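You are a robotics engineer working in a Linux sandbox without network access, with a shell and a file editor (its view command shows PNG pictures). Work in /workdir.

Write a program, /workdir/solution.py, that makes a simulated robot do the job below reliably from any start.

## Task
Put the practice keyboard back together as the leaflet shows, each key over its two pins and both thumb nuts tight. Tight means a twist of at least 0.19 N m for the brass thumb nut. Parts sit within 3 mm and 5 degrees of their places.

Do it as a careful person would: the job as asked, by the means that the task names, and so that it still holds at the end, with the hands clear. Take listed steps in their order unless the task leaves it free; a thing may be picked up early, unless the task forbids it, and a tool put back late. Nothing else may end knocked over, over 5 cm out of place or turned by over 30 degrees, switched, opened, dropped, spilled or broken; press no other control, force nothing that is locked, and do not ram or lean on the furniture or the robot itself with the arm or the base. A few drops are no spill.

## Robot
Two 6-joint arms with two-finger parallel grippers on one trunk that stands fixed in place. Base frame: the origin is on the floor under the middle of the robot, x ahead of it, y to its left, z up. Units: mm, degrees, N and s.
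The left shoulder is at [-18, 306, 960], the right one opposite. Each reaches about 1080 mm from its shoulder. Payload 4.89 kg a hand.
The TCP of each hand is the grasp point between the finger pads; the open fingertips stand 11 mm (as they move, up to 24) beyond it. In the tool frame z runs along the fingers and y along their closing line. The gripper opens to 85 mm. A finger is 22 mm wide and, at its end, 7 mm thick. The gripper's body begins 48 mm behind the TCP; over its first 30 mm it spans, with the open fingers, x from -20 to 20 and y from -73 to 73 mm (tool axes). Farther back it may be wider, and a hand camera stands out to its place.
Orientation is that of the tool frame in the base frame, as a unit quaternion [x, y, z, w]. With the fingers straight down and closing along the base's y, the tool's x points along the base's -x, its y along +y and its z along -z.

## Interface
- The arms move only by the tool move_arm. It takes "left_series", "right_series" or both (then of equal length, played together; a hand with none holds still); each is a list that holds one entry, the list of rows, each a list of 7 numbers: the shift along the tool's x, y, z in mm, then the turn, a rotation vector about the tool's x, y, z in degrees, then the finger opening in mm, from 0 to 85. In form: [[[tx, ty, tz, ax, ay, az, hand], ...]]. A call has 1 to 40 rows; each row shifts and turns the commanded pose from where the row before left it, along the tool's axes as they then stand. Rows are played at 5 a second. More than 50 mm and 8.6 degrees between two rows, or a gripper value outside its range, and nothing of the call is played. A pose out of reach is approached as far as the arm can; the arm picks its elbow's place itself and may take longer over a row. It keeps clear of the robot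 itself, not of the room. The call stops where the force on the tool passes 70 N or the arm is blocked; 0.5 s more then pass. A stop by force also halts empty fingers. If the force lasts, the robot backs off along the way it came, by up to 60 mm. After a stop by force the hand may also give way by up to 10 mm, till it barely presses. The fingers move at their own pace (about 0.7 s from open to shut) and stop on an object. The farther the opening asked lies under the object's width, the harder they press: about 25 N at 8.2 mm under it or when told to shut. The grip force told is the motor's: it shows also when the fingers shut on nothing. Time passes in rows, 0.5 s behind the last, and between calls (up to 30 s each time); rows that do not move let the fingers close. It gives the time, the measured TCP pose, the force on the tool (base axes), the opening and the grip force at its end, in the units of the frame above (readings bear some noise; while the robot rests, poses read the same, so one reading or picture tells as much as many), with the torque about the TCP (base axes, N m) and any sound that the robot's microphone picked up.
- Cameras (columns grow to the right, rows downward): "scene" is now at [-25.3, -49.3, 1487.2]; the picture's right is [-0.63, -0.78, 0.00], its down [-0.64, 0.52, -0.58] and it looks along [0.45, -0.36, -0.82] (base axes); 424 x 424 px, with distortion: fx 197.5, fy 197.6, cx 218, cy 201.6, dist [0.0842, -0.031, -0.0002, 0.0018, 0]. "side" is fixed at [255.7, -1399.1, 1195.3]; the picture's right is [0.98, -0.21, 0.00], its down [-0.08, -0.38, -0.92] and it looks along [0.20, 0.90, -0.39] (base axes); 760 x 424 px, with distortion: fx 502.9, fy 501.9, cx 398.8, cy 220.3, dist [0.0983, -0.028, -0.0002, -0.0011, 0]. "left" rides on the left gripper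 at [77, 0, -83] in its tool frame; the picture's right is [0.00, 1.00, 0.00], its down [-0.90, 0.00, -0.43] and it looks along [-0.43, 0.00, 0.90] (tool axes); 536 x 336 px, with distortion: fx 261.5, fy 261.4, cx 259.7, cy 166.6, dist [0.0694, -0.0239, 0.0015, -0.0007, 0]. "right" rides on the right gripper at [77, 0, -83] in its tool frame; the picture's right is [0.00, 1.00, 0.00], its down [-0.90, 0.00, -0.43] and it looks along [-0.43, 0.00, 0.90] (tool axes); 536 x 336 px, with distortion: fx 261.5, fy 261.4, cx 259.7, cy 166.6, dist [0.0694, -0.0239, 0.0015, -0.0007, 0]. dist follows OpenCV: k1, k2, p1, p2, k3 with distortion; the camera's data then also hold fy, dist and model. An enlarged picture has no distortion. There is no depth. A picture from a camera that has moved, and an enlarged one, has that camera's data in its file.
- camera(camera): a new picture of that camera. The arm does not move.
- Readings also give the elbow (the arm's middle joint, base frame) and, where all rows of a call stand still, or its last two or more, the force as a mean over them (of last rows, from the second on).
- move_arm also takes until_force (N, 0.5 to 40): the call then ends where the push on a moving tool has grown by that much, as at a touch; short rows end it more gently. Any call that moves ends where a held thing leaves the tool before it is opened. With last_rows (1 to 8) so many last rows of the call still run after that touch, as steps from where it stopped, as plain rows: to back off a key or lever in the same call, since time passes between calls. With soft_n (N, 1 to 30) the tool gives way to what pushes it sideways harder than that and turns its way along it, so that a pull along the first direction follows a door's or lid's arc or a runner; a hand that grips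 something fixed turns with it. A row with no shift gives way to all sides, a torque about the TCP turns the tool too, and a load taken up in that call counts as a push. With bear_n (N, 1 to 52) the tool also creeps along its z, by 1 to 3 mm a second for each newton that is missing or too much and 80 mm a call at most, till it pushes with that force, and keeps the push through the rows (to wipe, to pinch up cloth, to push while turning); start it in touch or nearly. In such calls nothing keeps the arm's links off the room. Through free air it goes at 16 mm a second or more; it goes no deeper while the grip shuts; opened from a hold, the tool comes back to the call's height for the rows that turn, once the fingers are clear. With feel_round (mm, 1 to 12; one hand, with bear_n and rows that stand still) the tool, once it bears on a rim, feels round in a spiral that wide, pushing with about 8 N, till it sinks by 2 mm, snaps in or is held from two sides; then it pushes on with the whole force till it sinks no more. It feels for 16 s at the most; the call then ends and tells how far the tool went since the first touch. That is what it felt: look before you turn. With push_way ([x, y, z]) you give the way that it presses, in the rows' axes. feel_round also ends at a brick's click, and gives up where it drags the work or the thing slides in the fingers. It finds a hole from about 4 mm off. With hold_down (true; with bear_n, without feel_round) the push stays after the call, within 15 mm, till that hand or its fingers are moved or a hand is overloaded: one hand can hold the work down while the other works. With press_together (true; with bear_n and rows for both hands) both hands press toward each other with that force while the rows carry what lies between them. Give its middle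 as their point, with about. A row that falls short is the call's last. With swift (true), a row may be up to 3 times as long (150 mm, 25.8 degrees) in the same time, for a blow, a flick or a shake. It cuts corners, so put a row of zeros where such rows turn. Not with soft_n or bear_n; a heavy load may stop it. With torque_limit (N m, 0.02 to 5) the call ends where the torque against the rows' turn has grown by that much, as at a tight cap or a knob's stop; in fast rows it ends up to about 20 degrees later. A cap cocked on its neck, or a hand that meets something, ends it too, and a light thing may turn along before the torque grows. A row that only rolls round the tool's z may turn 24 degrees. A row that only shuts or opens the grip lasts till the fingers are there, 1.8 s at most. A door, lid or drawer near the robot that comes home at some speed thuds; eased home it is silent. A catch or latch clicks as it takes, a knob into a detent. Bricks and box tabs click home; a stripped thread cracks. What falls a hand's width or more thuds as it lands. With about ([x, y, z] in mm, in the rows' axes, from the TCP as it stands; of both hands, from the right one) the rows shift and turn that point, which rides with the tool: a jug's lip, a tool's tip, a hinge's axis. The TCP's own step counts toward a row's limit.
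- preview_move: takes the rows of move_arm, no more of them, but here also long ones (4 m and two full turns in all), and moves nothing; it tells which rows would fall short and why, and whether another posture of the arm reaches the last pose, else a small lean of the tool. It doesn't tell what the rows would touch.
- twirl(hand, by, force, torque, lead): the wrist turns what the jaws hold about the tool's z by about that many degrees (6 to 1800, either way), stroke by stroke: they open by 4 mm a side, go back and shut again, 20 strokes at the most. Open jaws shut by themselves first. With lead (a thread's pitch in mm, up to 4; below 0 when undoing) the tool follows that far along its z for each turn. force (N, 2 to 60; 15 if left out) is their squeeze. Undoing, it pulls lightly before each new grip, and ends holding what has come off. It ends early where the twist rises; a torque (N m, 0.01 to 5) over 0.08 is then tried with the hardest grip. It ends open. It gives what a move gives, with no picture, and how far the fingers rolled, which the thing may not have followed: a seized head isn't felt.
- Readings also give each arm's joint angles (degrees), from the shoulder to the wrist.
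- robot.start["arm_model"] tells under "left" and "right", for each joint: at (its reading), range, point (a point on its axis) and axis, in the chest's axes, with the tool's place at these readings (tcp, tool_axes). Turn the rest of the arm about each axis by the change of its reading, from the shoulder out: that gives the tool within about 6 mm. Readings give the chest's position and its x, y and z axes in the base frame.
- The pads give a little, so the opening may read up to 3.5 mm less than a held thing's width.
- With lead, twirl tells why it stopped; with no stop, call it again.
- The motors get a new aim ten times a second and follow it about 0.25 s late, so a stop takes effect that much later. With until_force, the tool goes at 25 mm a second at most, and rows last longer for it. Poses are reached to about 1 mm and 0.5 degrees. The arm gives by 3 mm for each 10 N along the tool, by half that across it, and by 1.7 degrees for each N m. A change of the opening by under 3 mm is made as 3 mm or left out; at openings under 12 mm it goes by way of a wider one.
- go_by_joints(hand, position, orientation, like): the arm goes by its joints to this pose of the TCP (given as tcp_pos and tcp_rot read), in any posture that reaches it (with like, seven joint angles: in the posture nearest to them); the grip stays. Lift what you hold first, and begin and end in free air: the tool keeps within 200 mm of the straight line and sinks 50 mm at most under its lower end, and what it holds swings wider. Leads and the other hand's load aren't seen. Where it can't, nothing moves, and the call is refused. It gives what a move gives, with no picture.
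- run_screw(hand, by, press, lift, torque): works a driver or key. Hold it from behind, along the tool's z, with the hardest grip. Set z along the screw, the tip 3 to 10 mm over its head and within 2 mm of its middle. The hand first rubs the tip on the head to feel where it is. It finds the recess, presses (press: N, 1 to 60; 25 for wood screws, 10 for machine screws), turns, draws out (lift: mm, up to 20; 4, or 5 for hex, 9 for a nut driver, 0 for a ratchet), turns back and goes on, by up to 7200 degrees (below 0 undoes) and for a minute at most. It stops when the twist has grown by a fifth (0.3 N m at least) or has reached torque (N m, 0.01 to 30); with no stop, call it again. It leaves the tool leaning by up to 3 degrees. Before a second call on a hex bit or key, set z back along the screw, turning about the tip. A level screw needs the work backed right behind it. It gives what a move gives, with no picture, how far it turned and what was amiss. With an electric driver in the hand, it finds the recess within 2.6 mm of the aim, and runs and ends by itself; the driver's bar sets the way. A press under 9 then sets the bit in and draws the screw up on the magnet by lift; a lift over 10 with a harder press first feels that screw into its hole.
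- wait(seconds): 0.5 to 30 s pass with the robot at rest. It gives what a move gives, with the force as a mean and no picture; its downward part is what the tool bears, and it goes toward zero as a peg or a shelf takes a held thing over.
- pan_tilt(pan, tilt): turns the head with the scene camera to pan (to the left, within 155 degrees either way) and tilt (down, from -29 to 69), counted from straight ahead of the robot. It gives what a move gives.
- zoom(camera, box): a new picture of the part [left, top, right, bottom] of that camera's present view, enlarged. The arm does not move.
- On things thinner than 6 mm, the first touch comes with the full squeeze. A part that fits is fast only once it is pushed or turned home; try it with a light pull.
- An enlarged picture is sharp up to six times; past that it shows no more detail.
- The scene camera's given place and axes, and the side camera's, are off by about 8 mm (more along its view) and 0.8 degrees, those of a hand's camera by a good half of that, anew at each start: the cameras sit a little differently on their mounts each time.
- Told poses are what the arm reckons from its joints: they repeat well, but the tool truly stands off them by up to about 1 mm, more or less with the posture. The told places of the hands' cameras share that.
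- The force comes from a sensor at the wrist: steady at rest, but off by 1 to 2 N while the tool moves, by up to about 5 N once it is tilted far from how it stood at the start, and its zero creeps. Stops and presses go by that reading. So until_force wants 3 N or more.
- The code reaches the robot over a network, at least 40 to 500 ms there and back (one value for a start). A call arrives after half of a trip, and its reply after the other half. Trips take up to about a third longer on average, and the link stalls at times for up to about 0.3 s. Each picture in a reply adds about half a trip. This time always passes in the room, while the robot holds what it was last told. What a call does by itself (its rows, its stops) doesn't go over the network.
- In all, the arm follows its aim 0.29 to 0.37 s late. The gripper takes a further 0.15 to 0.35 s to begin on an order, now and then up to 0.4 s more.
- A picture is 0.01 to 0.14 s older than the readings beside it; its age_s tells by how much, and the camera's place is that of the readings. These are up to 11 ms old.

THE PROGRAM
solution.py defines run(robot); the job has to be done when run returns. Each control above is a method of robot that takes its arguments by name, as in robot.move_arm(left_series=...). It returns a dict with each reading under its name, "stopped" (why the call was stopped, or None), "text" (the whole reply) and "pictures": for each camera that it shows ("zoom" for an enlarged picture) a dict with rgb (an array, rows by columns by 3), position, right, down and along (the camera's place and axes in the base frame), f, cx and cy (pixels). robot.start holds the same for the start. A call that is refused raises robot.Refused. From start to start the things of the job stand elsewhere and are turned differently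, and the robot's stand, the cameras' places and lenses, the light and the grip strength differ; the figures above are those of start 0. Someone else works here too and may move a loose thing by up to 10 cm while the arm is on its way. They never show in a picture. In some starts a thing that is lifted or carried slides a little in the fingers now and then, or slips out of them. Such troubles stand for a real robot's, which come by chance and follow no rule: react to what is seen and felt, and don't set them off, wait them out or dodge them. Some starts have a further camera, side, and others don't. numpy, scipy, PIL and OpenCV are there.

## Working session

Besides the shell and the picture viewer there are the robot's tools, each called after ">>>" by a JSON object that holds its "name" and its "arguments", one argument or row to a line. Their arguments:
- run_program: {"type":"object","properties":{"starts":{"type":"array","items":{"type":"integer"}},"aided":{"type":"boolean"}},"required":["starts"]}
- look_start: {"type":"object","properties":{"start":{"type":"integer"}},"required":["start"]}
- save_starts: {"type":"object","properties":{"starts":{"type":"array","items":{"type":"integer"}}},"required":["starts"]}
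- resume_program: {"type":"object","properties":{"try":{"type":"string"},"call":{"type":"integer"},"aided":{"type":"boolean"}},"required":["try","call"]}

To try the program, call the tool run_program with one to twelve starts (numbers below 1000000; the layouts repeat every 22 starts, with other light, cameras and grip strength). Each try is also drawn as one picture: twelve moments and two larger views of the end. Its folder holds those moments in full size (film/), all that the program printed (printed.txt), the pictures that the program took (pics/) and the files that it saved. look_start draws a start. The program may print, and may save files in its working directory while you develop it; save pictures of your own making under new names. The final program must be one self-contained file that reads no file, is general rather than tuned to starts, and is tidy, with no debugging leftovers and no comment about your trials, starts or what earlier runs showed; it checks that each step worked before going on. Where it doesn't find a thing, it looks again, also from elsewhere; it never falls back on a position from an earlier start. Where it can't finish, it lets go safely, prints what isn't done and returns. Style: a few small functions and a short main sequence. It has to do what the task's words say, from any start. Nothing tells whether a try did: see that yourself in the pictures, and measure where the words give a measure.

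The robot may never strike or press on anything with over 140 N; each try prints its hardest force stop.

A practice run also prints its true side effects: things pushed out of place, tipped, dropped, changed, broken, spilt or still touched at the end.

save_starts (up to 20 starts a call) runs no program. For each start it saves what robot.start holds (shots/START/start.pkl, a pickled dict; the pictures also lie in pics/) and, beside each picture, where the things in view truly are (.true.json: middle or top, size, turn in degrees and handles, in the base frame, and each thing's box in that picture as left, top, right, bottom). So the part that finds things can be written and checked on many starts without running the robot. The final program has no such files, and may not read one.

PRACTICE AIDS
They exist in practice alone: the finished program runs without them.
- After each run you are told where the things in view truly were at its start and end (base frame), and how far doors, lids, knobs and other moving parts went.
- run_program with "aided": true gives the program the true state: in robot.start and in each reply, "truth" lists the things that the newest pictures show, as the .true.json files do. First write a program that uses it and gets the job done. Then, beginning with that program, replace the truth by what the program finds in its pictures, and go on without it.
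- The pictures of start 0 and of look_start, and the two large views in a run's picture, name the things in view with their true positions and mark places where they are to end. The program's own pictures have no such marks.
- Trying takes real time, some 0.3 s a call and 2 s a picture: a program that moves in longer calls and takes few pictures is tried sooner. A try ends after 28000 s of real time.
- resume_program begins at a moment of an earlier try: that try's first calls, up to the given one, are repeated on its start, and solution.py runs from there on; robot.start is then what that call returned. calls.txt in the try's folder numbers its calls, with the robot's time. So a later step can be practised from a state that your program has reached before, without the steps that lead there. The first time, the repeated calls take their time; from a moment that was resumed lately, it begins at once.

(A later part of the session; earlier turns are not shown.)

>>> {"name": "resume_program", "arguments": {
  "try": "012_start0",
  "call": 464,
  "aided": true
}}

```text
start 0: the program ran to its end; ended at 965 s after 73 calls; force stops 0; side effects: none; picture: runs/013_start0/film.png
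truly, at the start (base frame, mm): key frame middle [479.0, -527.0, 798.0], turned -90.0 degrees; red dot key middle [386.0, -235.0, 769.0], turned -90.0 degrees; black key middle [374.0, -707.0, 775.0], turned -90.0 degrees; orange dot key middle [661.0, -280.0, 769.0], turned 85.0 degrees; black key middle [374.0, -755.0, 775.0], turned -90.0 degrees; yellow dot key middle [387.0, -123.0, 769.0], turned -90.0 degrees; green dot key middle [333.0, -406.0, 769.0], turned -175.0 degrees; black key middle [374.0, -803.0, 775.0], turned -90.0 degrees; teal dot key middle [576.0, -236.0, 769.0], turned -90.0 degrees; black key middle [374.0, -851.0, 775.0], turned -90.0 degrees; blue dot key middle [386.0, -179.0, 769.0], turned -90.0 degrees; black key middle [374.0, -899.0, 775.0], turned -90.0 degrees; purple dot key middle [576.0, -348.0, 769.0], turned -90.0 degrees; wide red dot key middle [386.0, -291.0, 769.0], turned -90.0 degrees; contact strip middle [482.0, -876.0, 764.0], turned 100.0 degrees; cheek block middle [576.0, -180.0, 776.0], turned -90.0 degrees
truly, at the end (base frame, mm): key frame middle [479.0, -527.0, 798.0], turned -90.0 degrees; red dot key middle [472.0, -458.0, 813.0], turned -103.0 degrees; black key middle [374.0, -707.0, 775.0], turned -90.0 degrees; orange dot key middle [661.0, -280.0, 769.0], turned 85.0 degrees; black key middle [374.0, -755.0, 775.0], turned -90.0 degrees; yellow dot key middle [387.0, -123.0, 769.0], turned -90.0 degrees; green dot key middle [333.0, -406.0, 769.0], turned -175.0 degrees; black key middle [374.0, -803.0, 775.0], turned -90.0 degrees; teal dot key middle [576.0, -236.0, 769.0], turned -90.0 degrees; black key middle [374.0, -851.0, 775.0], turned -90.0 degrees; blue dot key middle [386.0, -179.0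, 769.0], turned -90.0 degrees; black key middle [374.0, -899.0, 775.0], turned -90.0 degrees; purple dot key middle [576.0, -348.0, 769.0], turned -90.0 degrees; wide red dot key middle [386.0, -291.0, 769.0], turned -90.0 degrees; contact strip middle [494.0, -528.0, 782.0], turned 90.0 degrees; cheek block middle [576.0, -180.0, 776.0], turned -90.0 degrees
```

```bash
cd /workdir; cat runs/013_start0/log.txt | cut -c1-150 | sed 's/  */ /g'
```

```text
[4|865|638] close 1.05 [-0. 0.03 0.93 -0.06 1.11 -0.03] z 6.3872771946274725 #1
[9|874|646] y 40 z 5 24.3 [-0.03, -0.08, 0.01] [-0.46 0.37 -0.33]
[10|874|647] held 0.79 [-0.23 -0.14 -0.3 0.33 -0.01 -0.17] #2
[11|876|649] y 40 z 15 25.1 [-0.01, -0.06, 0.03] [-0.04 0.21 -0.65]
[12|876|650] held 0.81 [ 0.19 -0.06 -0.23 0.45 0. -0.21] #3
[13|878|651] y 40 z 15 24.7 [-0.03, -0.03, 0.02] [-0.04 0.26 -0.85]
[14|878|652] held 0.81 [ 0.11 -0.09 -0.18 0.42 0. -0.2 ] #4
[15|881|655] y 40 z 40 24.6 [0.04, -0.08, 0.0] [-0.56 -0.07 -0.42]
[16|881|656] held 0.81 [-0.31 0.49 -2.17 1.89 0. -0.21] #5
[17|884|659] y 40 z 90 24.8 [0.04, -0.15, 0.01] [-0.86 -0.22 -0.1 ]
[18|884|660] held 0.83 [-0.12 0.13 -0.67 0.66 -0.01 -0.12] #6
[19|886|662] y 40 z 90 24.7 [0.04, -0.17, 0.01] [-0.86 -0.32 -0.21]
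[20|886|663] held 0.83 [-0.12 0.23 -0.7 0.67 -0.01 -0.12] #7
[27|898|675] close 1.08 [ 0.17 0.1 0.09 0.02 0.1 -0.04] z 6.474922216586833 #8
[32|908|683] y 30 z 5 25.3 [-0.03, -0.04, 0.01] [-0.14 0.47 -0.17]
[33|908|684] held 0.76 [-0.21 -0.21 0.02 0.03 -0. -0.09] #9
[34|910|686] y 30 z 15 24.4 [-0.08, -0.04, 0.01] [-0.26 0.46 -0.45]
[35|910|687] held 0.78 [-0.38 0.03 -0.07 0.31 -0. -0.1 ] #10
[36|912|689] y 30 z 15 24.7 [-0.04, -0.03, 0.01] [-0.35 0.42 -0.52]
[37|912|690] held 0.78 [-0.42 -0.03 0.18 0.31 -0. -0.15] #11
[38|914|693] y 30 z 40 24.6 [0.03, -0.04, 0.0] [-0.2 0.29 0.07]
[39|914|694] held 0.79 [ 0.02 -0.58 -0.07 0.8 0. -0.13] #12
[40|917|697] y 30 z 90 24.5 [-0.02, -0.06, 0.0] [-0.26 0.31 -0.35]
[41|917|698] held 0.82 [-0.17 -0.15 -0.28 0.51 -0.01 -0.06] #13
[42|919|700] y 30 z 90 24.9 [-0.01, -0.03, 0.01] [-0.13 0.22 -0.36]
[43|919|701] held 0.82 [-0.18 -0.15 -0.27 0.52 -0.01 -0.06] #14
[50|931|712] close 1.09 [ 0.77 0.04 -0.22 0.02 -0.03 -0.02] z 6.247812857111057 #15
[55|941|721] y 0 z 5 25.1 [-0.06, -0.11, 0.01] [-0.42 0.49 -0.07]
[56|941|722] held 0.72 [-0.09 -0.07 -0.41 -0.63 -0. 0.19] #16
[57|943|724] y 0 z 15 24.7 [-0.07, -0.03, 0.0] [-0.15 0.47 0.04]
[58|943|725] held 0.7 [ 0.02 -0.28 -0.34 -1.77 0.01 0.28] #17
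[59|945|727] y 0 z 15 24.5 [-0.07, -0.06, 0.01] [-0.16 0.42 -0.03]
[60|945|728] held 0.71 [ 0.05 -0.03 -0.31 -0.31 -0. 0.14] #18
[61|947|730] y 0 z 40 25.6 [-0.08, -0.04, 0.02] [-0.29 0.53 -0.77]
[62|947|731] held 0.76 [ 0.05 0.01 -0.19 0.08 0. 0.08] #19
[63|950|735] y 0 z 90 24.8 [-0.07, -0.11, 0.01] [-0.27 0.26 -0.06]
[64|950|736] held 0.78 [ 0.19 0.01 -0.23 0.07 0. 0.07] #20
[65|952|738] y 0 z 90 24.7 [-0.02, -0.07, 0.01] [-0.31 0.3 -0.12]
[66|952|738] held 0.78 [ 0.19 0.01 -0.19 0.09 0. 0.06] #21
[73|964|751] close 1.09 [ 0.25 -0.44 0.09 -0.01 -0.14 -0.18] z 6.331899243499038 #22
```

```bash
cd /workdir && ls src tools runs && wc -l src/* && cat src/a_core.py src/b_shapes.py
```

```text
runs:
002_start1
004_start0
005_start0
006_start0
007_start0
008_start0
008_start1
008_start10
008_start2
008_start3
008_start4
008_start5
008_start6
008_start7
008_start8
008_start9
009_start11
009_start12
009_start13
009_start14
009_start15
009_start16
009_start17
009_start18
009_start19
009_start20
009_start21
010_start0
011_start0
012_start0
013_start0

src:
a_core.py
b_shapes.py
c_arm.py
d_mat.py
e_fit.py
f_find.py
g_plan.py
h_look.py
i_act.py
x_dev.py
y_main.py

tools:
base.py
build.py
crop.py
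frame_fit.pkl
lay.py
lib.py
m_det.py
m_frame.py
m_frame2.py
m_grip.py
m_pins.py
meas.py
mont.py
show.py
survey.py
t1.py
t10.py
t11.py
t12.py
t13.py
t14.py
t15.py
t16.py
t17.py
t18.py
t2.py
t3.py
t4.py
t5.py
t6.py
t7.py
t8.py
t9.py
x_collect.py
   90 src/a_core.py
  119 src/b_shapes.py
  158 src/c_arm.py
   31 src/d_mat.py
  119 src/e_fit.py
  125 src/f_find.py
   99 src/g_plan.py
  169 src/h_look.py
   96 src/i_act.py
   36 src/x_dev.py
   16 src/y_main.py
 1058 total
"""Puts the practice keyboard back together in the order of its leaflet.

Lengths are in mm and angles in degrees. A pose is a 4 x 4 matrix in the base frame.
Things are found by fitting the edges of their shapes to the hand cameras' pictures.
"""
import functools
import itertools

import cv2
import numpy as np
from scipy import ndimage
from scipy.optimize import least_squares
from scipy.spatial.transform import Rotation

inv = np.linalg.inv
norm = np.linalg.norm


class Trouble(Exception):
    """A step did not work out."""


# ---------------------------------------------------------------- poses

def shift(x=0.0, y=0.0, z=0.0):
    pose = np.eye(4)
    pose[:3, 3] = x, y, z
    return pose


def turn(x=0.0, y=0.0, z=0.0):
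    pose = np.eye(4)
    pose[:3, :3] = cv2.Rodrigues(np.radians([x, y, z]).astype(float))[0]
    return pose


def from_six(six):
    return shift(*six[:3]) @ turn(*six[3:6])


def to_six(pose):
    return np.r_[pose[:3, 3], Rotation.from_matrix(pose[:3, :3]).as_rotvec(degrees=True)]


def apply(pose, points):
    return np.asarray(points, float) @ pose[:3, :3].T + pose[:3, 3]


def unit(vectors):
    return vectors / np.maximum(norm(vectors, axis=-1, keepdims=True), 1e-9)


def heading(vector):
    return np.degrees(np.arctan2(vector[1], vector[0]))


def angle(a, b):
    return np.degrees(np.arccos(np.clip(unit(np.asarray(a, float)) @ unit(np.asarray(b, float)), -1, 1)))


def at_height(pose, z):
    return shift(z=z - pose[2, 3]) @ pose


def corners(boxes):
    """The corners of boxes given as (x0, x1, y0, y1, z0, z1)."""
    return np.array([c for b in boxes for c in itertools.product(b[0:2], b[2:4], b[4:6])], float)


def to_walls(points, boxes):
    """The way from each point to the boxes' low and high walls, by axis, box and point."""
    walls, points = np.asarray(boxes, float).T.copy()[..., None], points.T.copy()[:, None]
    return walls[0::2] - points, walls[1::2] - points


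def distance(points, boxes):
    """Each point's distance from the nearest box; below zero inside it."""
    low, high = to_walls(points, boxes)
    out = np.maximum(low, -high)
    return (norm(np.maximum(out, 0), axis=0) + np.minimum(out.max(0), 0)).min(0)


def blocked(points, eye, boxes, grow):
    """Which points the boxes, grown all round, hide from the eye."""
    low, high = to_walls(points, boxes)
    ray = (eye - points + 1e-9).T.copy()[:, None]
    a, b = (low - grow) / ray, (high + grow) / ray
    return (np.maximum(np.minimum(a, b).max(0), 0) < np.minimum(np.maximum(a, b).min(0), 1)).any(0)


# ---------------------------------------------------------------- the kit's shapes

def box_edges(boxes, spacing):
    """Samples of the outer edges of joined boxes: rows of point, direction and the two faces' normals."""
    axes, rows = np.eye(3), []
    for box, k, i, j in itertools.product(np.reshape(boxes, (-1, 3, 2)), range(3), (0, 1), (0, 1)):
        a, b = (k + 1) % 3, (k + 2) % 3
        length = box[k, 1] - box[k, 0]
        count = int(max(length / spacing, min(length / (1.7, 3, 5)[k], 8)))
        for along in np.linspace(*box[k], count + 2)[1:-1]:
            point = axes[k] * along + axes[a] * box[a, i] + axes[b] * box[b, j]
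            rows.append([point, axes[k], axes[a] * (2 * i - 1), axes[b] * (2 * j - 1)])
    rows = np.array(rows)
    aside = 0.2 * (rows[:, 2] - rows[:, 3])
    return rows[(distance(rows[:, 0] + aside, boxes) > 0) & (distance(rows[:, 0] - aside, boxes) > 0)]


def ring(x, y, z, radius, face=1, rim=False):
    """Edge samples of a circle on an upper or lower face, or round its rim."""
    rows = []
    for a in np.linspace(0, 2 * np.pi, 30 if rim else 14, endpoint=False):
        out, up = np.array([np.cos(a), np.sin(a), 0]), (0, 0, face)
        rows.append([out * radius + (x, y, z), np.cross(up, out), out if rim else up, up])
    return np.array(rows)


def slot(x, y, z, width, length, face=1):
    """Edge samples of a rectangular hole in an upper or lower face."""
    rows = box_edges([(x - width / 2, x + width / 2, y - length / 2, y + length / 2, z - 1, z)], max(1.8, length / 6))
    rows = rows[rows[:, 0, 2] == z]
    rows[:, 2:] = 0, 0, face
    return rows


class Shape:
    """A thing's solid, the edges that show on it, and its marks: spots with a colour of their own.

    A part's y runs along it and its z up. The fingers close along x on its last box.
    """

    def __init__(self, name, colour, boxes, lines=(), marks=(), spacing=12.0, solid=True):
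        self.name, self.colour, self.boxes, self.marks = name, colour, np.array(boxes, float), marks
        outline = box_edges(self.boxes, spacing)
        self.edges = np.vstack([*[outline] * solid, *lines])
        self.corners = corners(boxes)
        self.skin = np.vstack([self.corners, outline[:, 0]])
        self.size = np.ptp(self.corners, axis=0)
        self.middle = self.corners.min(0) + self.size / 2


class Thing:
    def __init__(self, shape, pose):
        self.shape, self.pose = shape, pose

    @property
    def middle(self):
        return apply(self.pose, self.shape.middle)

    @property
    def corners(self):
        return apply(self.pose, self.shape.corners)

    def distance(self, points):
        return distance(apply(inv(self.pose), points), self.shape.boxes)

    def gap(self, other):
        return min(a.distance(apply(b.pose, b.shape.skin)).min() for a, b in ((self, other), (other, self)))

    def overlaps(self, other):
        spine = self.shape.middle + np.linspace(-0.35, 0.35, 9)[:, None] * self.shape.size * (0, 1, 0)
        return other.distance(apply(self.pose, spine)).min() < 2


def hole(x, y, z):
    return (x, y, z), (x, y - 14 * np.sign(y), z), 1 if z else -1, 'hole'


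def white_key(name, dot, offset, tail):
    return Shape(f'{name} dot key', 'white',
                 [(-11.25, 11.25, -78, -32, 0, 20), (offset - tail / 2, offset + tail / 2, -32, 82, 0, 20)],
                 [ring(0, -60, 20, 7.75), slot(offset, 50, 20, 5.5, 6.4), slot(offset, 50, 0, 5.5, 6.4, -1),
                  slot(0, -54, 0, 6.5, 14, -1)],
                 [((x, -60, 20), (x, -44, 20), 1, dot) for x in (-6, 6)]
                 + [hole(offset, 50, 20), hole(offset, 50, 0), hole(0, -54, 0)])


MAT = Shape('mat', None, [(-439.5, 439.5, -189.5, 189.5, -9, 0)], [slot(0, 0, 0, 867.4, 367.4)], spacing=30)
FRAME = Shape('key frame', 'red', [(-122, 122, -88, 88, 0, 14), (-94, 94, -66, -8, 14, 26.5), (-94, 94, 38, 62, 14, 26.5)],
              [slot(0, -37, 14, 188, 58), slot(0, 50, 14, 188, 24), ring(-106, 72, 76, 2), ring(106, 72, 76, 2)], spacing=8)
PINS = Shape('pins', None, [(-109, -103, 69, 75, 14, 76), (103, 109, 69, 75, 14, 76), (-89, 85, 48, 52, 26.5, 54),
                            (-76, 53, -20, -14, 26.5, 37.5)])
KEYS = [white_key('red', 'red', -4.7, 13.1), white_key('orange', 'orange', 0, 13.1),
        white_key('yellow', 'yellow', 4.7, 13.1), white_key('green', 'green', -5.04, 12.43),
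        white_key('teal', 'teal', -1.68, 12.43), white_key('blue', 'blue', 1.68, 12.43),
        white_key('purple', 'purple', 5.04, 12.43), white_key('wide red', 'red', 0, 22.5)]
BLACK = Shape('black key', 'black', [(-6, 6, -31, 82, 0, 20), (-5.5, 5.5, -30, 42, 20, 31)],
              [slot(0, 6, 32, 8, 69), slot(0, 50, 20, 5.6, 6.8), slot(0, 50, 0, 5.6, 6.8, -1)])
STRIP = Shape('contact strip', 'green', [(-12, 12, -90, 90, 0, 1.8), (-6, 6, -72, 72, 1.8, 9.8)],
              [ring(0, y, 1.8, 3) for y in (-80, 80)], [((0, y, 1.8), (0, y / 2, 9.8), 1, 'green') for y in (-86, 86)])
CHEEK = Shape('cheek block', 'brown', [(-11, 11, -78, 82, 0, 34)], [ring(0, 71.5, 34, 3.7)],
              [hole(0, 72, 34), hole(0, 72, 0), hole(0, -54, 0)])
RAIL = Shape('rail', 'brown', [(-11, 11, -117, 117, 0, 12)], [ring(0, y, 12, 3.7) for y in (-106, 106)],
             [hole(0, y, 12) for y in (-106, 106)])
NUT = Shape('thumb nut', 'brass', [(-9, 9, -9, 9, 0, 12), (-3, 3, -12.3, 12.3, 0, 12), (-12.3, 12.3, -3, 3, 0, 12)],
            [ring(0, 0, 12, 12.8, rim=True), ring(0, 0, 0, 12.8, -1, rim=True), ring(0, 0, 12, 3.25)],
            solid=False)
TABLE = Shape('table', None, [(-480, 480, -220, 600, -40, -9), (-700, 700, 305, 600, -9, 110)], spacing=60)
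LEAFLET = Shape('leaflet', None, [(-165, 335, 0, 150, -80, 340)], spacing=15)
TWINS = {STRIP: (0, 180), RAIL: (0, 180), NUT: range(0, 360, 30)}

# The leaflet's steps: a part, its seat on the frame, and how far over the seat it meets its first pin.
STEPS = ([(STRIP, shift(0, 15, 14) @ turn(z=90), 9)]
         + [(key, shift(-82.25 + 23.5 * k, 0, 26.5), 27.5) for k, key in enumerate(KEYS)]
         + [(BLACK, shift(x, 0, 26.5), 27.5) for x in (-72.85, -44.65, -3.36, 23.5, 50.36)]
         + [(CHEEK, shift(x, 0.3, 15), 61) for x in (-106, 106)]
         + [(RAIL, shift(0, 72, 48) @ turn(z=90), 28)]
         + [(NUT, shift(x, 72, 60), 16) for x in (-106, 106)])
```

```bash
cd /workdir && cat src/c_arm.py src/d_mat.py src/e_fit.py
```

```text
# ---------------------------------------------------------------- arms and cameras

UP = np.array([0.0, 0.0, 1.0])
DOWN = turn(y=180)
CAMERA = shift(77, 0, -83) @ turn(y=-25.4) @ turn(z=90)
WIDE_OPEN = 85.0


def tip_reach(opening):
    """How far the fingertips stand beyond the TCP."""
    return np.sqrt(58.0 ** 2 - (opening / 2 - 5) ** 2) - 33.7


def hand_boxes(opening):
    """Pads, finger backs, linkage, body and camera, in the tool's axes."""
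    y, z = opening / 2, tip_reach(opening)
    side = [(-11, 11, y, y + 7, z - 38, z), (-8, 8, y + 7, y + 13.5, z - 38, z - 6.5),
            (-18, 18, max(y - 8, min(y, 13)), y + 33, z - 56, z - 39), (-19, 19, min(y, 13), 65 + y / 4, -90, z - 56)]
    other = [(x0, x1, -y1, -y0, z0, z1) for x0, x1, y0, y1, z0, z1 in side]
    return side + other + [(-20, 20, -15, 15, -90, -50), (-40, 40, -40, 40, -200, -90), (40, 100, -16, 16, -125, -80)]


class View:
    """An enlarged picture, with the camera that took it."""

    def __init__(self, picture, arm=None):
        self.rgb = picture['rgb'].astype(np.float32)
        self.f, self.centre = picture['f'], np.array([picture['cx'], picture['cy']])
        self.size = np.array(self.rgb.shape[1::-1])
        self.told = shift(*picture['position'])
        axes = np.column_stack([picture[k] for k in ('right', 'down', 'along')])
        self.told[:3, :3] = Rotation.from_matrix(axes).as_matrix()
        self.mount = arm.mount if arm else np.eye(4)
        self.tool = arm.pose if arm else None
        self.fingers = hand_boxes(arm.width)[:9] if arm else None

    @property
    def pose(self):
        return self.told @ self.mount

    def project(self, points):
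        pose = self.pose
        local = (points - pose[:3, 3]) @ pose[:3, :3]
        return local[..., :2] / np.maximum(local[..., 2:], 1.0) * self.f + self.centre

    def shows(self, points):
        """Which points lie in the picture and not behind the fingers."""
        pixels = self.project(points)
        inside = ((pixels > 2) & (pixels < self.size - 3)).all(1)
        if self.fingers and inside.any():
            back = inv(self.tool)
            inside[inside] = ~blocked(apply(back, points[inside]), apply(back, self.pose[:3, 3]), self.fingers, 0.8)
        return inside

    def colours(self, pixels):
        flat = pixels.reshape(len(pixels), -1, 2).astype(np.float32)
        found = cv2.remap(self.rgb, flat, None, cv2.INTER_LINEAR, borderMode=cv2.BORDER_REPLICATE)
        return found.reshape(*pixels.shape[:-1], 3)


class Arm:
    """One arm with its gripper and camera. `aim` is the commanded pose, `pose` the measured one,
    and `held` the part in the fingers, in the tool's axes."""

    def __init__(self, robot, name):
        self.robot, self.name = robot, name
        self.side = 1.0 if name == 'left' else -1.0
        self.base = np.add(robot.start['arm_model'][name]['point'][0], robot.start['chest position'])
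        self.lens = robot.start['pictures'][name]
        self.mount, self.calibrated, self.held = np.eye(4), False, None
        self.read(robot.start)
        self.aim, self.opening = self.pose.copy(), min(self.width, WIDE_OPEN)

    def read(self, reply):
        self.pose = shift(*reply[self.name + '_tcp_pos'])
        self.pose[:3, :3] = Rotation.from_quat(reply[self.name + '_tcp_rot']).as_matrix()
        self.width = reply[self.name + '_width']
        self.force = np.array(reply.get(self.name + '_mean force', reply[self.name + '_force']))
        self.reply = reply

    def posture(self, pose):
        """The span from shoulder to wrist, the wrist's two last angles, and the wrist's two joints."""
        mirror = np.array([1.0, -self.side, 1.0])
        y, z = pose[:3, 1] * mirror * -self.side, pose[:3, 2] * mirror
        wrist = (pose[:3, 3] - self.base) * mirror - 242 * z
        pan = np.arctan2(wrist[1], wrist[0]) - np.arcsin(min(1.0, 134 / norm(wrist[:2])))
        across = np.array([-np.sin(pan), np.cos(pan), 0.0])
        link = unit(np.cross(z, across))
        inner = wrist - 100 * link
        span = norm(inner) * np.sign(np.cross(inner, across)[2] - 60)
        roll = np.degrees(np.arctan2(link @ y, across @ y / max(norm(np.cross(z, across)), 1e-6)))
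        return span, angle(z, -across), roll, np.array([wrist, inner]) * mirror + self.base

    def reaches(self, pose):
        span, bend, roll, _ = self.posture(pose)
        return 135 < span < 808 and 25 < bend < 155 and abs(roll) < 171

    def raised(self, pose, height):
        """The pose, lifted till the hand and what it holds are over that height."""
        points = np.vstack([corners(hand_boxes(0))] + ([self.held.corners] if self.held else []))
        return shift(z=max(0.0, height - apply(pose, points)[:, 2].min())) @ pose

    def route(self, goal):
        """Poses from here to the goal, round the shoulder and within the wrist's roll."""
        start, poses = self.aim, []
        swing = np.cross(start[:3, 2], goal[:3, 2])
        swing = unit(swing) * angle(start[:3, 2], goal[:3, 2])
        rolls = self.posture(start)[2], self.posture(goal)[2]
        ends = start[:3, 3] - self.base, goal[:3, 3] - self.base
        nearest = min(norm(ends[0][:2]), norm(ends[1][:2]), 380)
        for t in np.linspace(0, 1, 13)[1:-1]:
            place = (1 - t) * ends[0] + t * ends[1]
            place[:2] *= max(1.0, nearest / norm(place[:2]))
            pose = turn(*swing * t) @ start
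            pose[:3, 3] = place + self.base
            missing = (1 - t) * rolls[0] + t * rolls[1] - self.posture(pose)[2]
            poses.append(pose @ turn(z=-self.side * missing))
        return poses + [goal]

    def move(self, poses, opening=None, step=40.0, rest=0, **options):
        """Goes through the poses in even rows. Tells why it was stopped, if it was."""
        self.opening = self.opening if opening is None else float(np.clip(opening, 0, WIDE_OPEN))
        poses = [self.aim] + list(poses)
        legs = [to_six(inv(a) @ b) for a, b in zip(poses, poses[1:])]
        marks = np.cumsum([0] + [max(norm(leg[:3]) / step, norm(leg[3:]) / 8, 1e-6) for leg in legs])
        stops = []
        for at in np.interp(np.linspace(0, marks[-1], int(np.ceil(marks[-1])) + 1), marks, range(len(marks))):
            k = min(int(at), len(legs) - 1)
            stops.append(poses[k] @ from_six(legs[k] * (at - k)))
        stops += stops[-1:] * rest
        rows = [[*to_six(inv(a) @ b).round(4).tolist(), self.opening] for a, b in zip(stops, stops[1:])]
        for first in range(0, len(rows), 40):
            self.read(self.robot.move_arm(**{self.name + '_series': [rows[first:first + 40]]}, **options))
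            self.aim = stops[min(first + 40, len(rows))]
            if self.reply['stopped']:
                self.aim = self.pose.copy()
                break
        return self.reply['stopped']

    def go(self, *poses, **options):
        """A move through free air."""
        stopped = self.move(poses, **options)
        if stopped:
            raise Trouble(f'the {self.name} arm was {stopped}')

    def look(self, points=None):
        """A picture of the whole view, or enlarged round the given points."""
        size = np.array(self.lens['rgb'].shape[1::-1])
        low, high = np.zeros(2), size
        if points is not None:
            local = apply(inv(self.pose @ CAMERA @ self.mount), points)
            pixels = local[:, :2] / np.maximum(local[:, 2:], 1.0) * self.lens['f'] + [self.lens['cx'], self.lens['cy']]
            low = np.clip(pixels.min(0) - 12, 0, size - 40)
            high = np.clip(pixels.max(0) + 12, low + 40, size)
        reply = self.robot.zoom(camera=self.name, box=[int(v) for v in (*low, *high)])
        return View(reply['pictures']['zoom'], self)


MAT_HEIGHT = 759.0


def blueness(rgb):
    return (rgb[..., 2] - rgb[..., 0]) / (rgb[..., 2] + rgb[..., 0] + 20)


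def ground_grid(pose, half_x, half_y, step):
    x, y = np.meshgrid(np.arange(-half_x, half_x + step, step), np.arange(-half_y, half_y + step, step))
    return apply(pose, np.stack([x, y, 0 * x], -1))


def spot_mat(view):
    """The mat is the rectangle that is blue inside and has wood round it. Its y points away from the robot."""
    eye, gaze = view.pose[:3, 3], view.pose[:3, 2]
    middle = eye + gaze * (MAT_HEIGHT - eye[2]) / gaze[2]
    best = (-np.inf, None)
    for yaw in np.arange(-180, 0, 2.0) + heading(middle):
        grid = ground_grid(shift(*middle) @ turn(z=yaw), 900, 650, 10)
        rgb = view.colours(view.project(grid))
        blue = blueness(rgb)
        vote = ((blue > -0.08) & (blue < 0.3) & (rgb.min(2) > 40)) - 1.0 * (blue < -0.15)
        sums = [cv2.boxFilter(vote, -1, tuple(int(side / 10) + rim for side in MAT.size[:2]), normalize=False)
                for rim in (-10, 0, 10)]
        score = (sums[1] - 0.7 * sums[0]) - (sums[2] - sums[1])
        score[norm(grid - middle, axis=2) > 350] = -np.inf
        if score.max() > best[0]:
            best = (score.max(), shift(*grid.reshape(-1, 3)[score.argmax()]) @ turn(z=yaw))
    return best[1]


# ---------------------------------------------------------------- fitting shapes to pictures

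def in_sight(thing, points, view, others):
    """Which of a thing's own points the view shows."""
    eye, world = view.pose[:3, 3], apply(thing.pose, points)
    seen = view.shows(world) & ~blocked(points, apply(inv(thing.pose), eye), thing.shape.boxes, -0.1)
    for other in others:
        if seen.any() and norm(other.middle - thing.middle) < (max(other.shape.size) + max(thing.shape.size)) * 0.6:
            back = inv(other.pose)
            seen[seen] = ~blocked(apply(back, world[seen]), apply(back, eye), other.shape.boxes, 0.5)
    return seen


def edge_profiles(thing, view, others, reach):
    """For each edge sample in sight: the contrast along a line across it, that line's step in mm,
    a pixel's size there, and how the sample moves along the line as the thing moves about its middle."""
    edges, eye = thing.shape.edges, apply(inv(thing.pose), view.pose[:3, 3])
    facing = np.einsum('nkj,nj->nk', edges[:, 2:], unit(eye - edges[:, 0]))
    edges = edges[(facing.max(1) > 0) & (abs(facing.min(1) - 0.06) > 0.06)]
    edges = edges[in_sight(thing, edges[:, 0], view, others)]
    if not len(edges):
        return None
    points, ray = edges[:, 0], edges[:, 0] - eye
    across = unit(np.cross(edges[:, 1], ray))
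    pixels, ahead, aside = (view.project(apply(thing.pose, points + d)) for d in (0, edges[:, 1], across))
    along = unit(ahead - pixels)
    normal = along[:, ::-1] * [1, -1]
    per_mm = ((aside - pixels) * normal).sum(1)
    step = np.maximum(reach / 24, 0.4 / abs(per_mm))
    line = pixels[:, None] + np.arange(-24, 25)[:, None] * (normal * (step * per_mm)[:, None])[:, None]
    rgb = view.colours(line[:, None] + np.array([-1.3, 0, 1.3])[:, None, None] * along[:, None, None]).mean(1)
    slope = norm(ndimage.gaussian_filter1d(np.sqrt(rgb + 15), 1.3, axis=1, order=1), axis=2)
    contrast = slope / np.minimum(step * abs(per_mm), 1.0)[:, None]
    lever = np.radians(np.cross(points - thing.shape.middle, across))
    return contrast, step, 1 / abs(per_mm), np.hstack([across, lever])


def edge_peaks(contrast, step):
    """The places (mm) and weights (0 to 1) of the clearest edges on each line."""
    left, mid, right = contrast[:, :-2], contrast[:, 1:-1], contrast[:, 2:]
    height = mid * ((mid > left) & (mid >= right))
    best = np.argsort(-height, axis=1)[:, :5]
    left, mid, right, height = (np.take_along_axis(a, best, 1) for a in (left, mid, right, height))
    places = best - 23 + 0.5 * (left - right) / np.minimum(left - 2 * mid + right, -1e-6)
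    return places.clip(-24, 24) * step[:, None], height ** 2 / (height ** 2 + 0.4 ** 2)


def coarse_step(places, weights, pixel, motion, slack):
    """The move within the slack that lays most samples on edges, by a narrowing random search."""
    draw, moves = np.random.default_rng(0), np.zeros((1, 6))
    squares = np.float32(np.arange(-60, 61) / 3 - places.T.copy()[..., None]) ** 2
    for blur, spread in ((2.0, 0.6), (1.5, 0.3), (1.0, 0.15), (0.7, 0.07)):
        width = np.float32(np.maximum(blur, 0.7 * pixel))[:, None]
        gain = np.exp((np.float32(np.log(weights.T + 1e-6))[..., None] - squares * (0.5 / width ** 2)).max(0))
        tries = moves[draw.integers(len(moves), size=700)] + draw.normal(size=(700, 6)) * slack * spread
        tries = np.vstack([moves, tries])
        index = (np.float32(motion) @ np.float32(3 * tries.T) + 60.5).clip(0, 120).astype(np.int32)
        score = gain.take(index + 121 * np.arange(len(gain))[:, None]).mean(0) - 0.01 * ((tries / slack) ** 2).sum(1)
        moves = tries[np.argsort(-score)[:25]]
    return moves[0]


def fine_step(places, weights, pixel, motion, slack, gone):
    """The least-squares move onto the nearest edges, and the share of samples that then lie on one."""
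    move = np.zeros(6)
    for blur in (1.0, 0.7, 0.5, 0.35, 0.25, 0.25):
        width = np.maximum(blur, 0.6 * pixel)
        share = weights * np.exp(-0.5 * ((places - (motion @ move)[:, None]) / width[:, None]) ** 2)
        share /= share.sum(1, keepdims=True) + 0.15
        trust = share / (0.5 + pixel[:, None]) ** 2 * 4
        move = np.linalg.solve(motion.T * trust.sum(1) @ motion + np.diag(slack ** -2.0),
                               motion.T @ (trust * places).sum(1) - gone * slack ** -2.0)
    miss = (places - (motion @ move)[:, None]) / np.maximum(0.5, 0.8 * pixel)[:, None]
    return move, (weights * np.exp(-0.5 * miss ** 2)).max(1).sum() / (len(miss) + 5)


def fit(thing, views, slack, others=(), searches=1):
    """Moves a copy of the thing onto its edges in the views, by about the slack (mm and degrees, in
    its own axes). Gives the share of its edges that were found, and the copy."""
    slack, centre = np.array(slack, float), shift(*thing.shape.middle)
    fitted, support = Thing(thing.shape, thing.pose), 0.0
    for coarse in [True] * searches + [False] * 2:
        reach = min(20.0, 2.2 * slack[:3].max()) if coarse else 2.5
        found = [p for p in (edge_profiles(fitted, view, others, reach) for view in views) if p]
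        if not found:
            return 0.0, fitted
        contrast, step, pixel, motion = (np.concatenate(column) for column in zip(*found))
        places, weights = edge_peaks(contrast, step)
        if coarse:
            move = coarse_step(places, weights, pixel, motion, slack)
        else:
            gone = to_six(inv(thing.pose @ centre) @ fitted.pose @ centre)
            move, support = fine_step(places, weights, pixel, motion, slack, gone)
        fitted.pose = fitted.pose @ centre @ from_six(move) @ inv(centre)
    return support, fitted


def best(scored):
    return max(scored, key=lambda pair: pair[0], default=(0.0, None))


def solve_mount(mount, frame, views):
    """Corrects a camera's mount in place so that its views agree on the frame's pose.
    Gives that pose and how many of the views agree."""
    fits = [best(fit(Thing(FRAME, frame @ shift(x, y)), [view], (9, 9, 6, 1, 1, 2), searches=2)
                 for x in (-14, 0, 14) for y in (-14, 0, 14)) for view in views]
    pixels = [(view, view.project(seen.corners)) for view, (support, seen) in zip(views, fits) if support > 0.55]
    level = shift(*frame[:3, 3]) @ turn(z=heading(frame[:3, 0]))

    def misses(x):
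        mount[:] = from_six(x[:6])
        points = apply(level @ from_six(x[6:]), FRAME.corners)
        rows = [(view.project(points) - seen).ravel() * 300 / view.f for view, seen in pixels]
        return np.concatenate([x[:3] / 5, x[3:6] / 0.5, x[9:11] / 0.5] + rows)

    solution = least_squares(misses, np.zeros(12), loss='soft_l1', f_scale=0.5).x
    return level @ from_six(solution[6:]), (misses(solution)[8:].reshape(-1, 48).std(1) < 0.8).sum()
```

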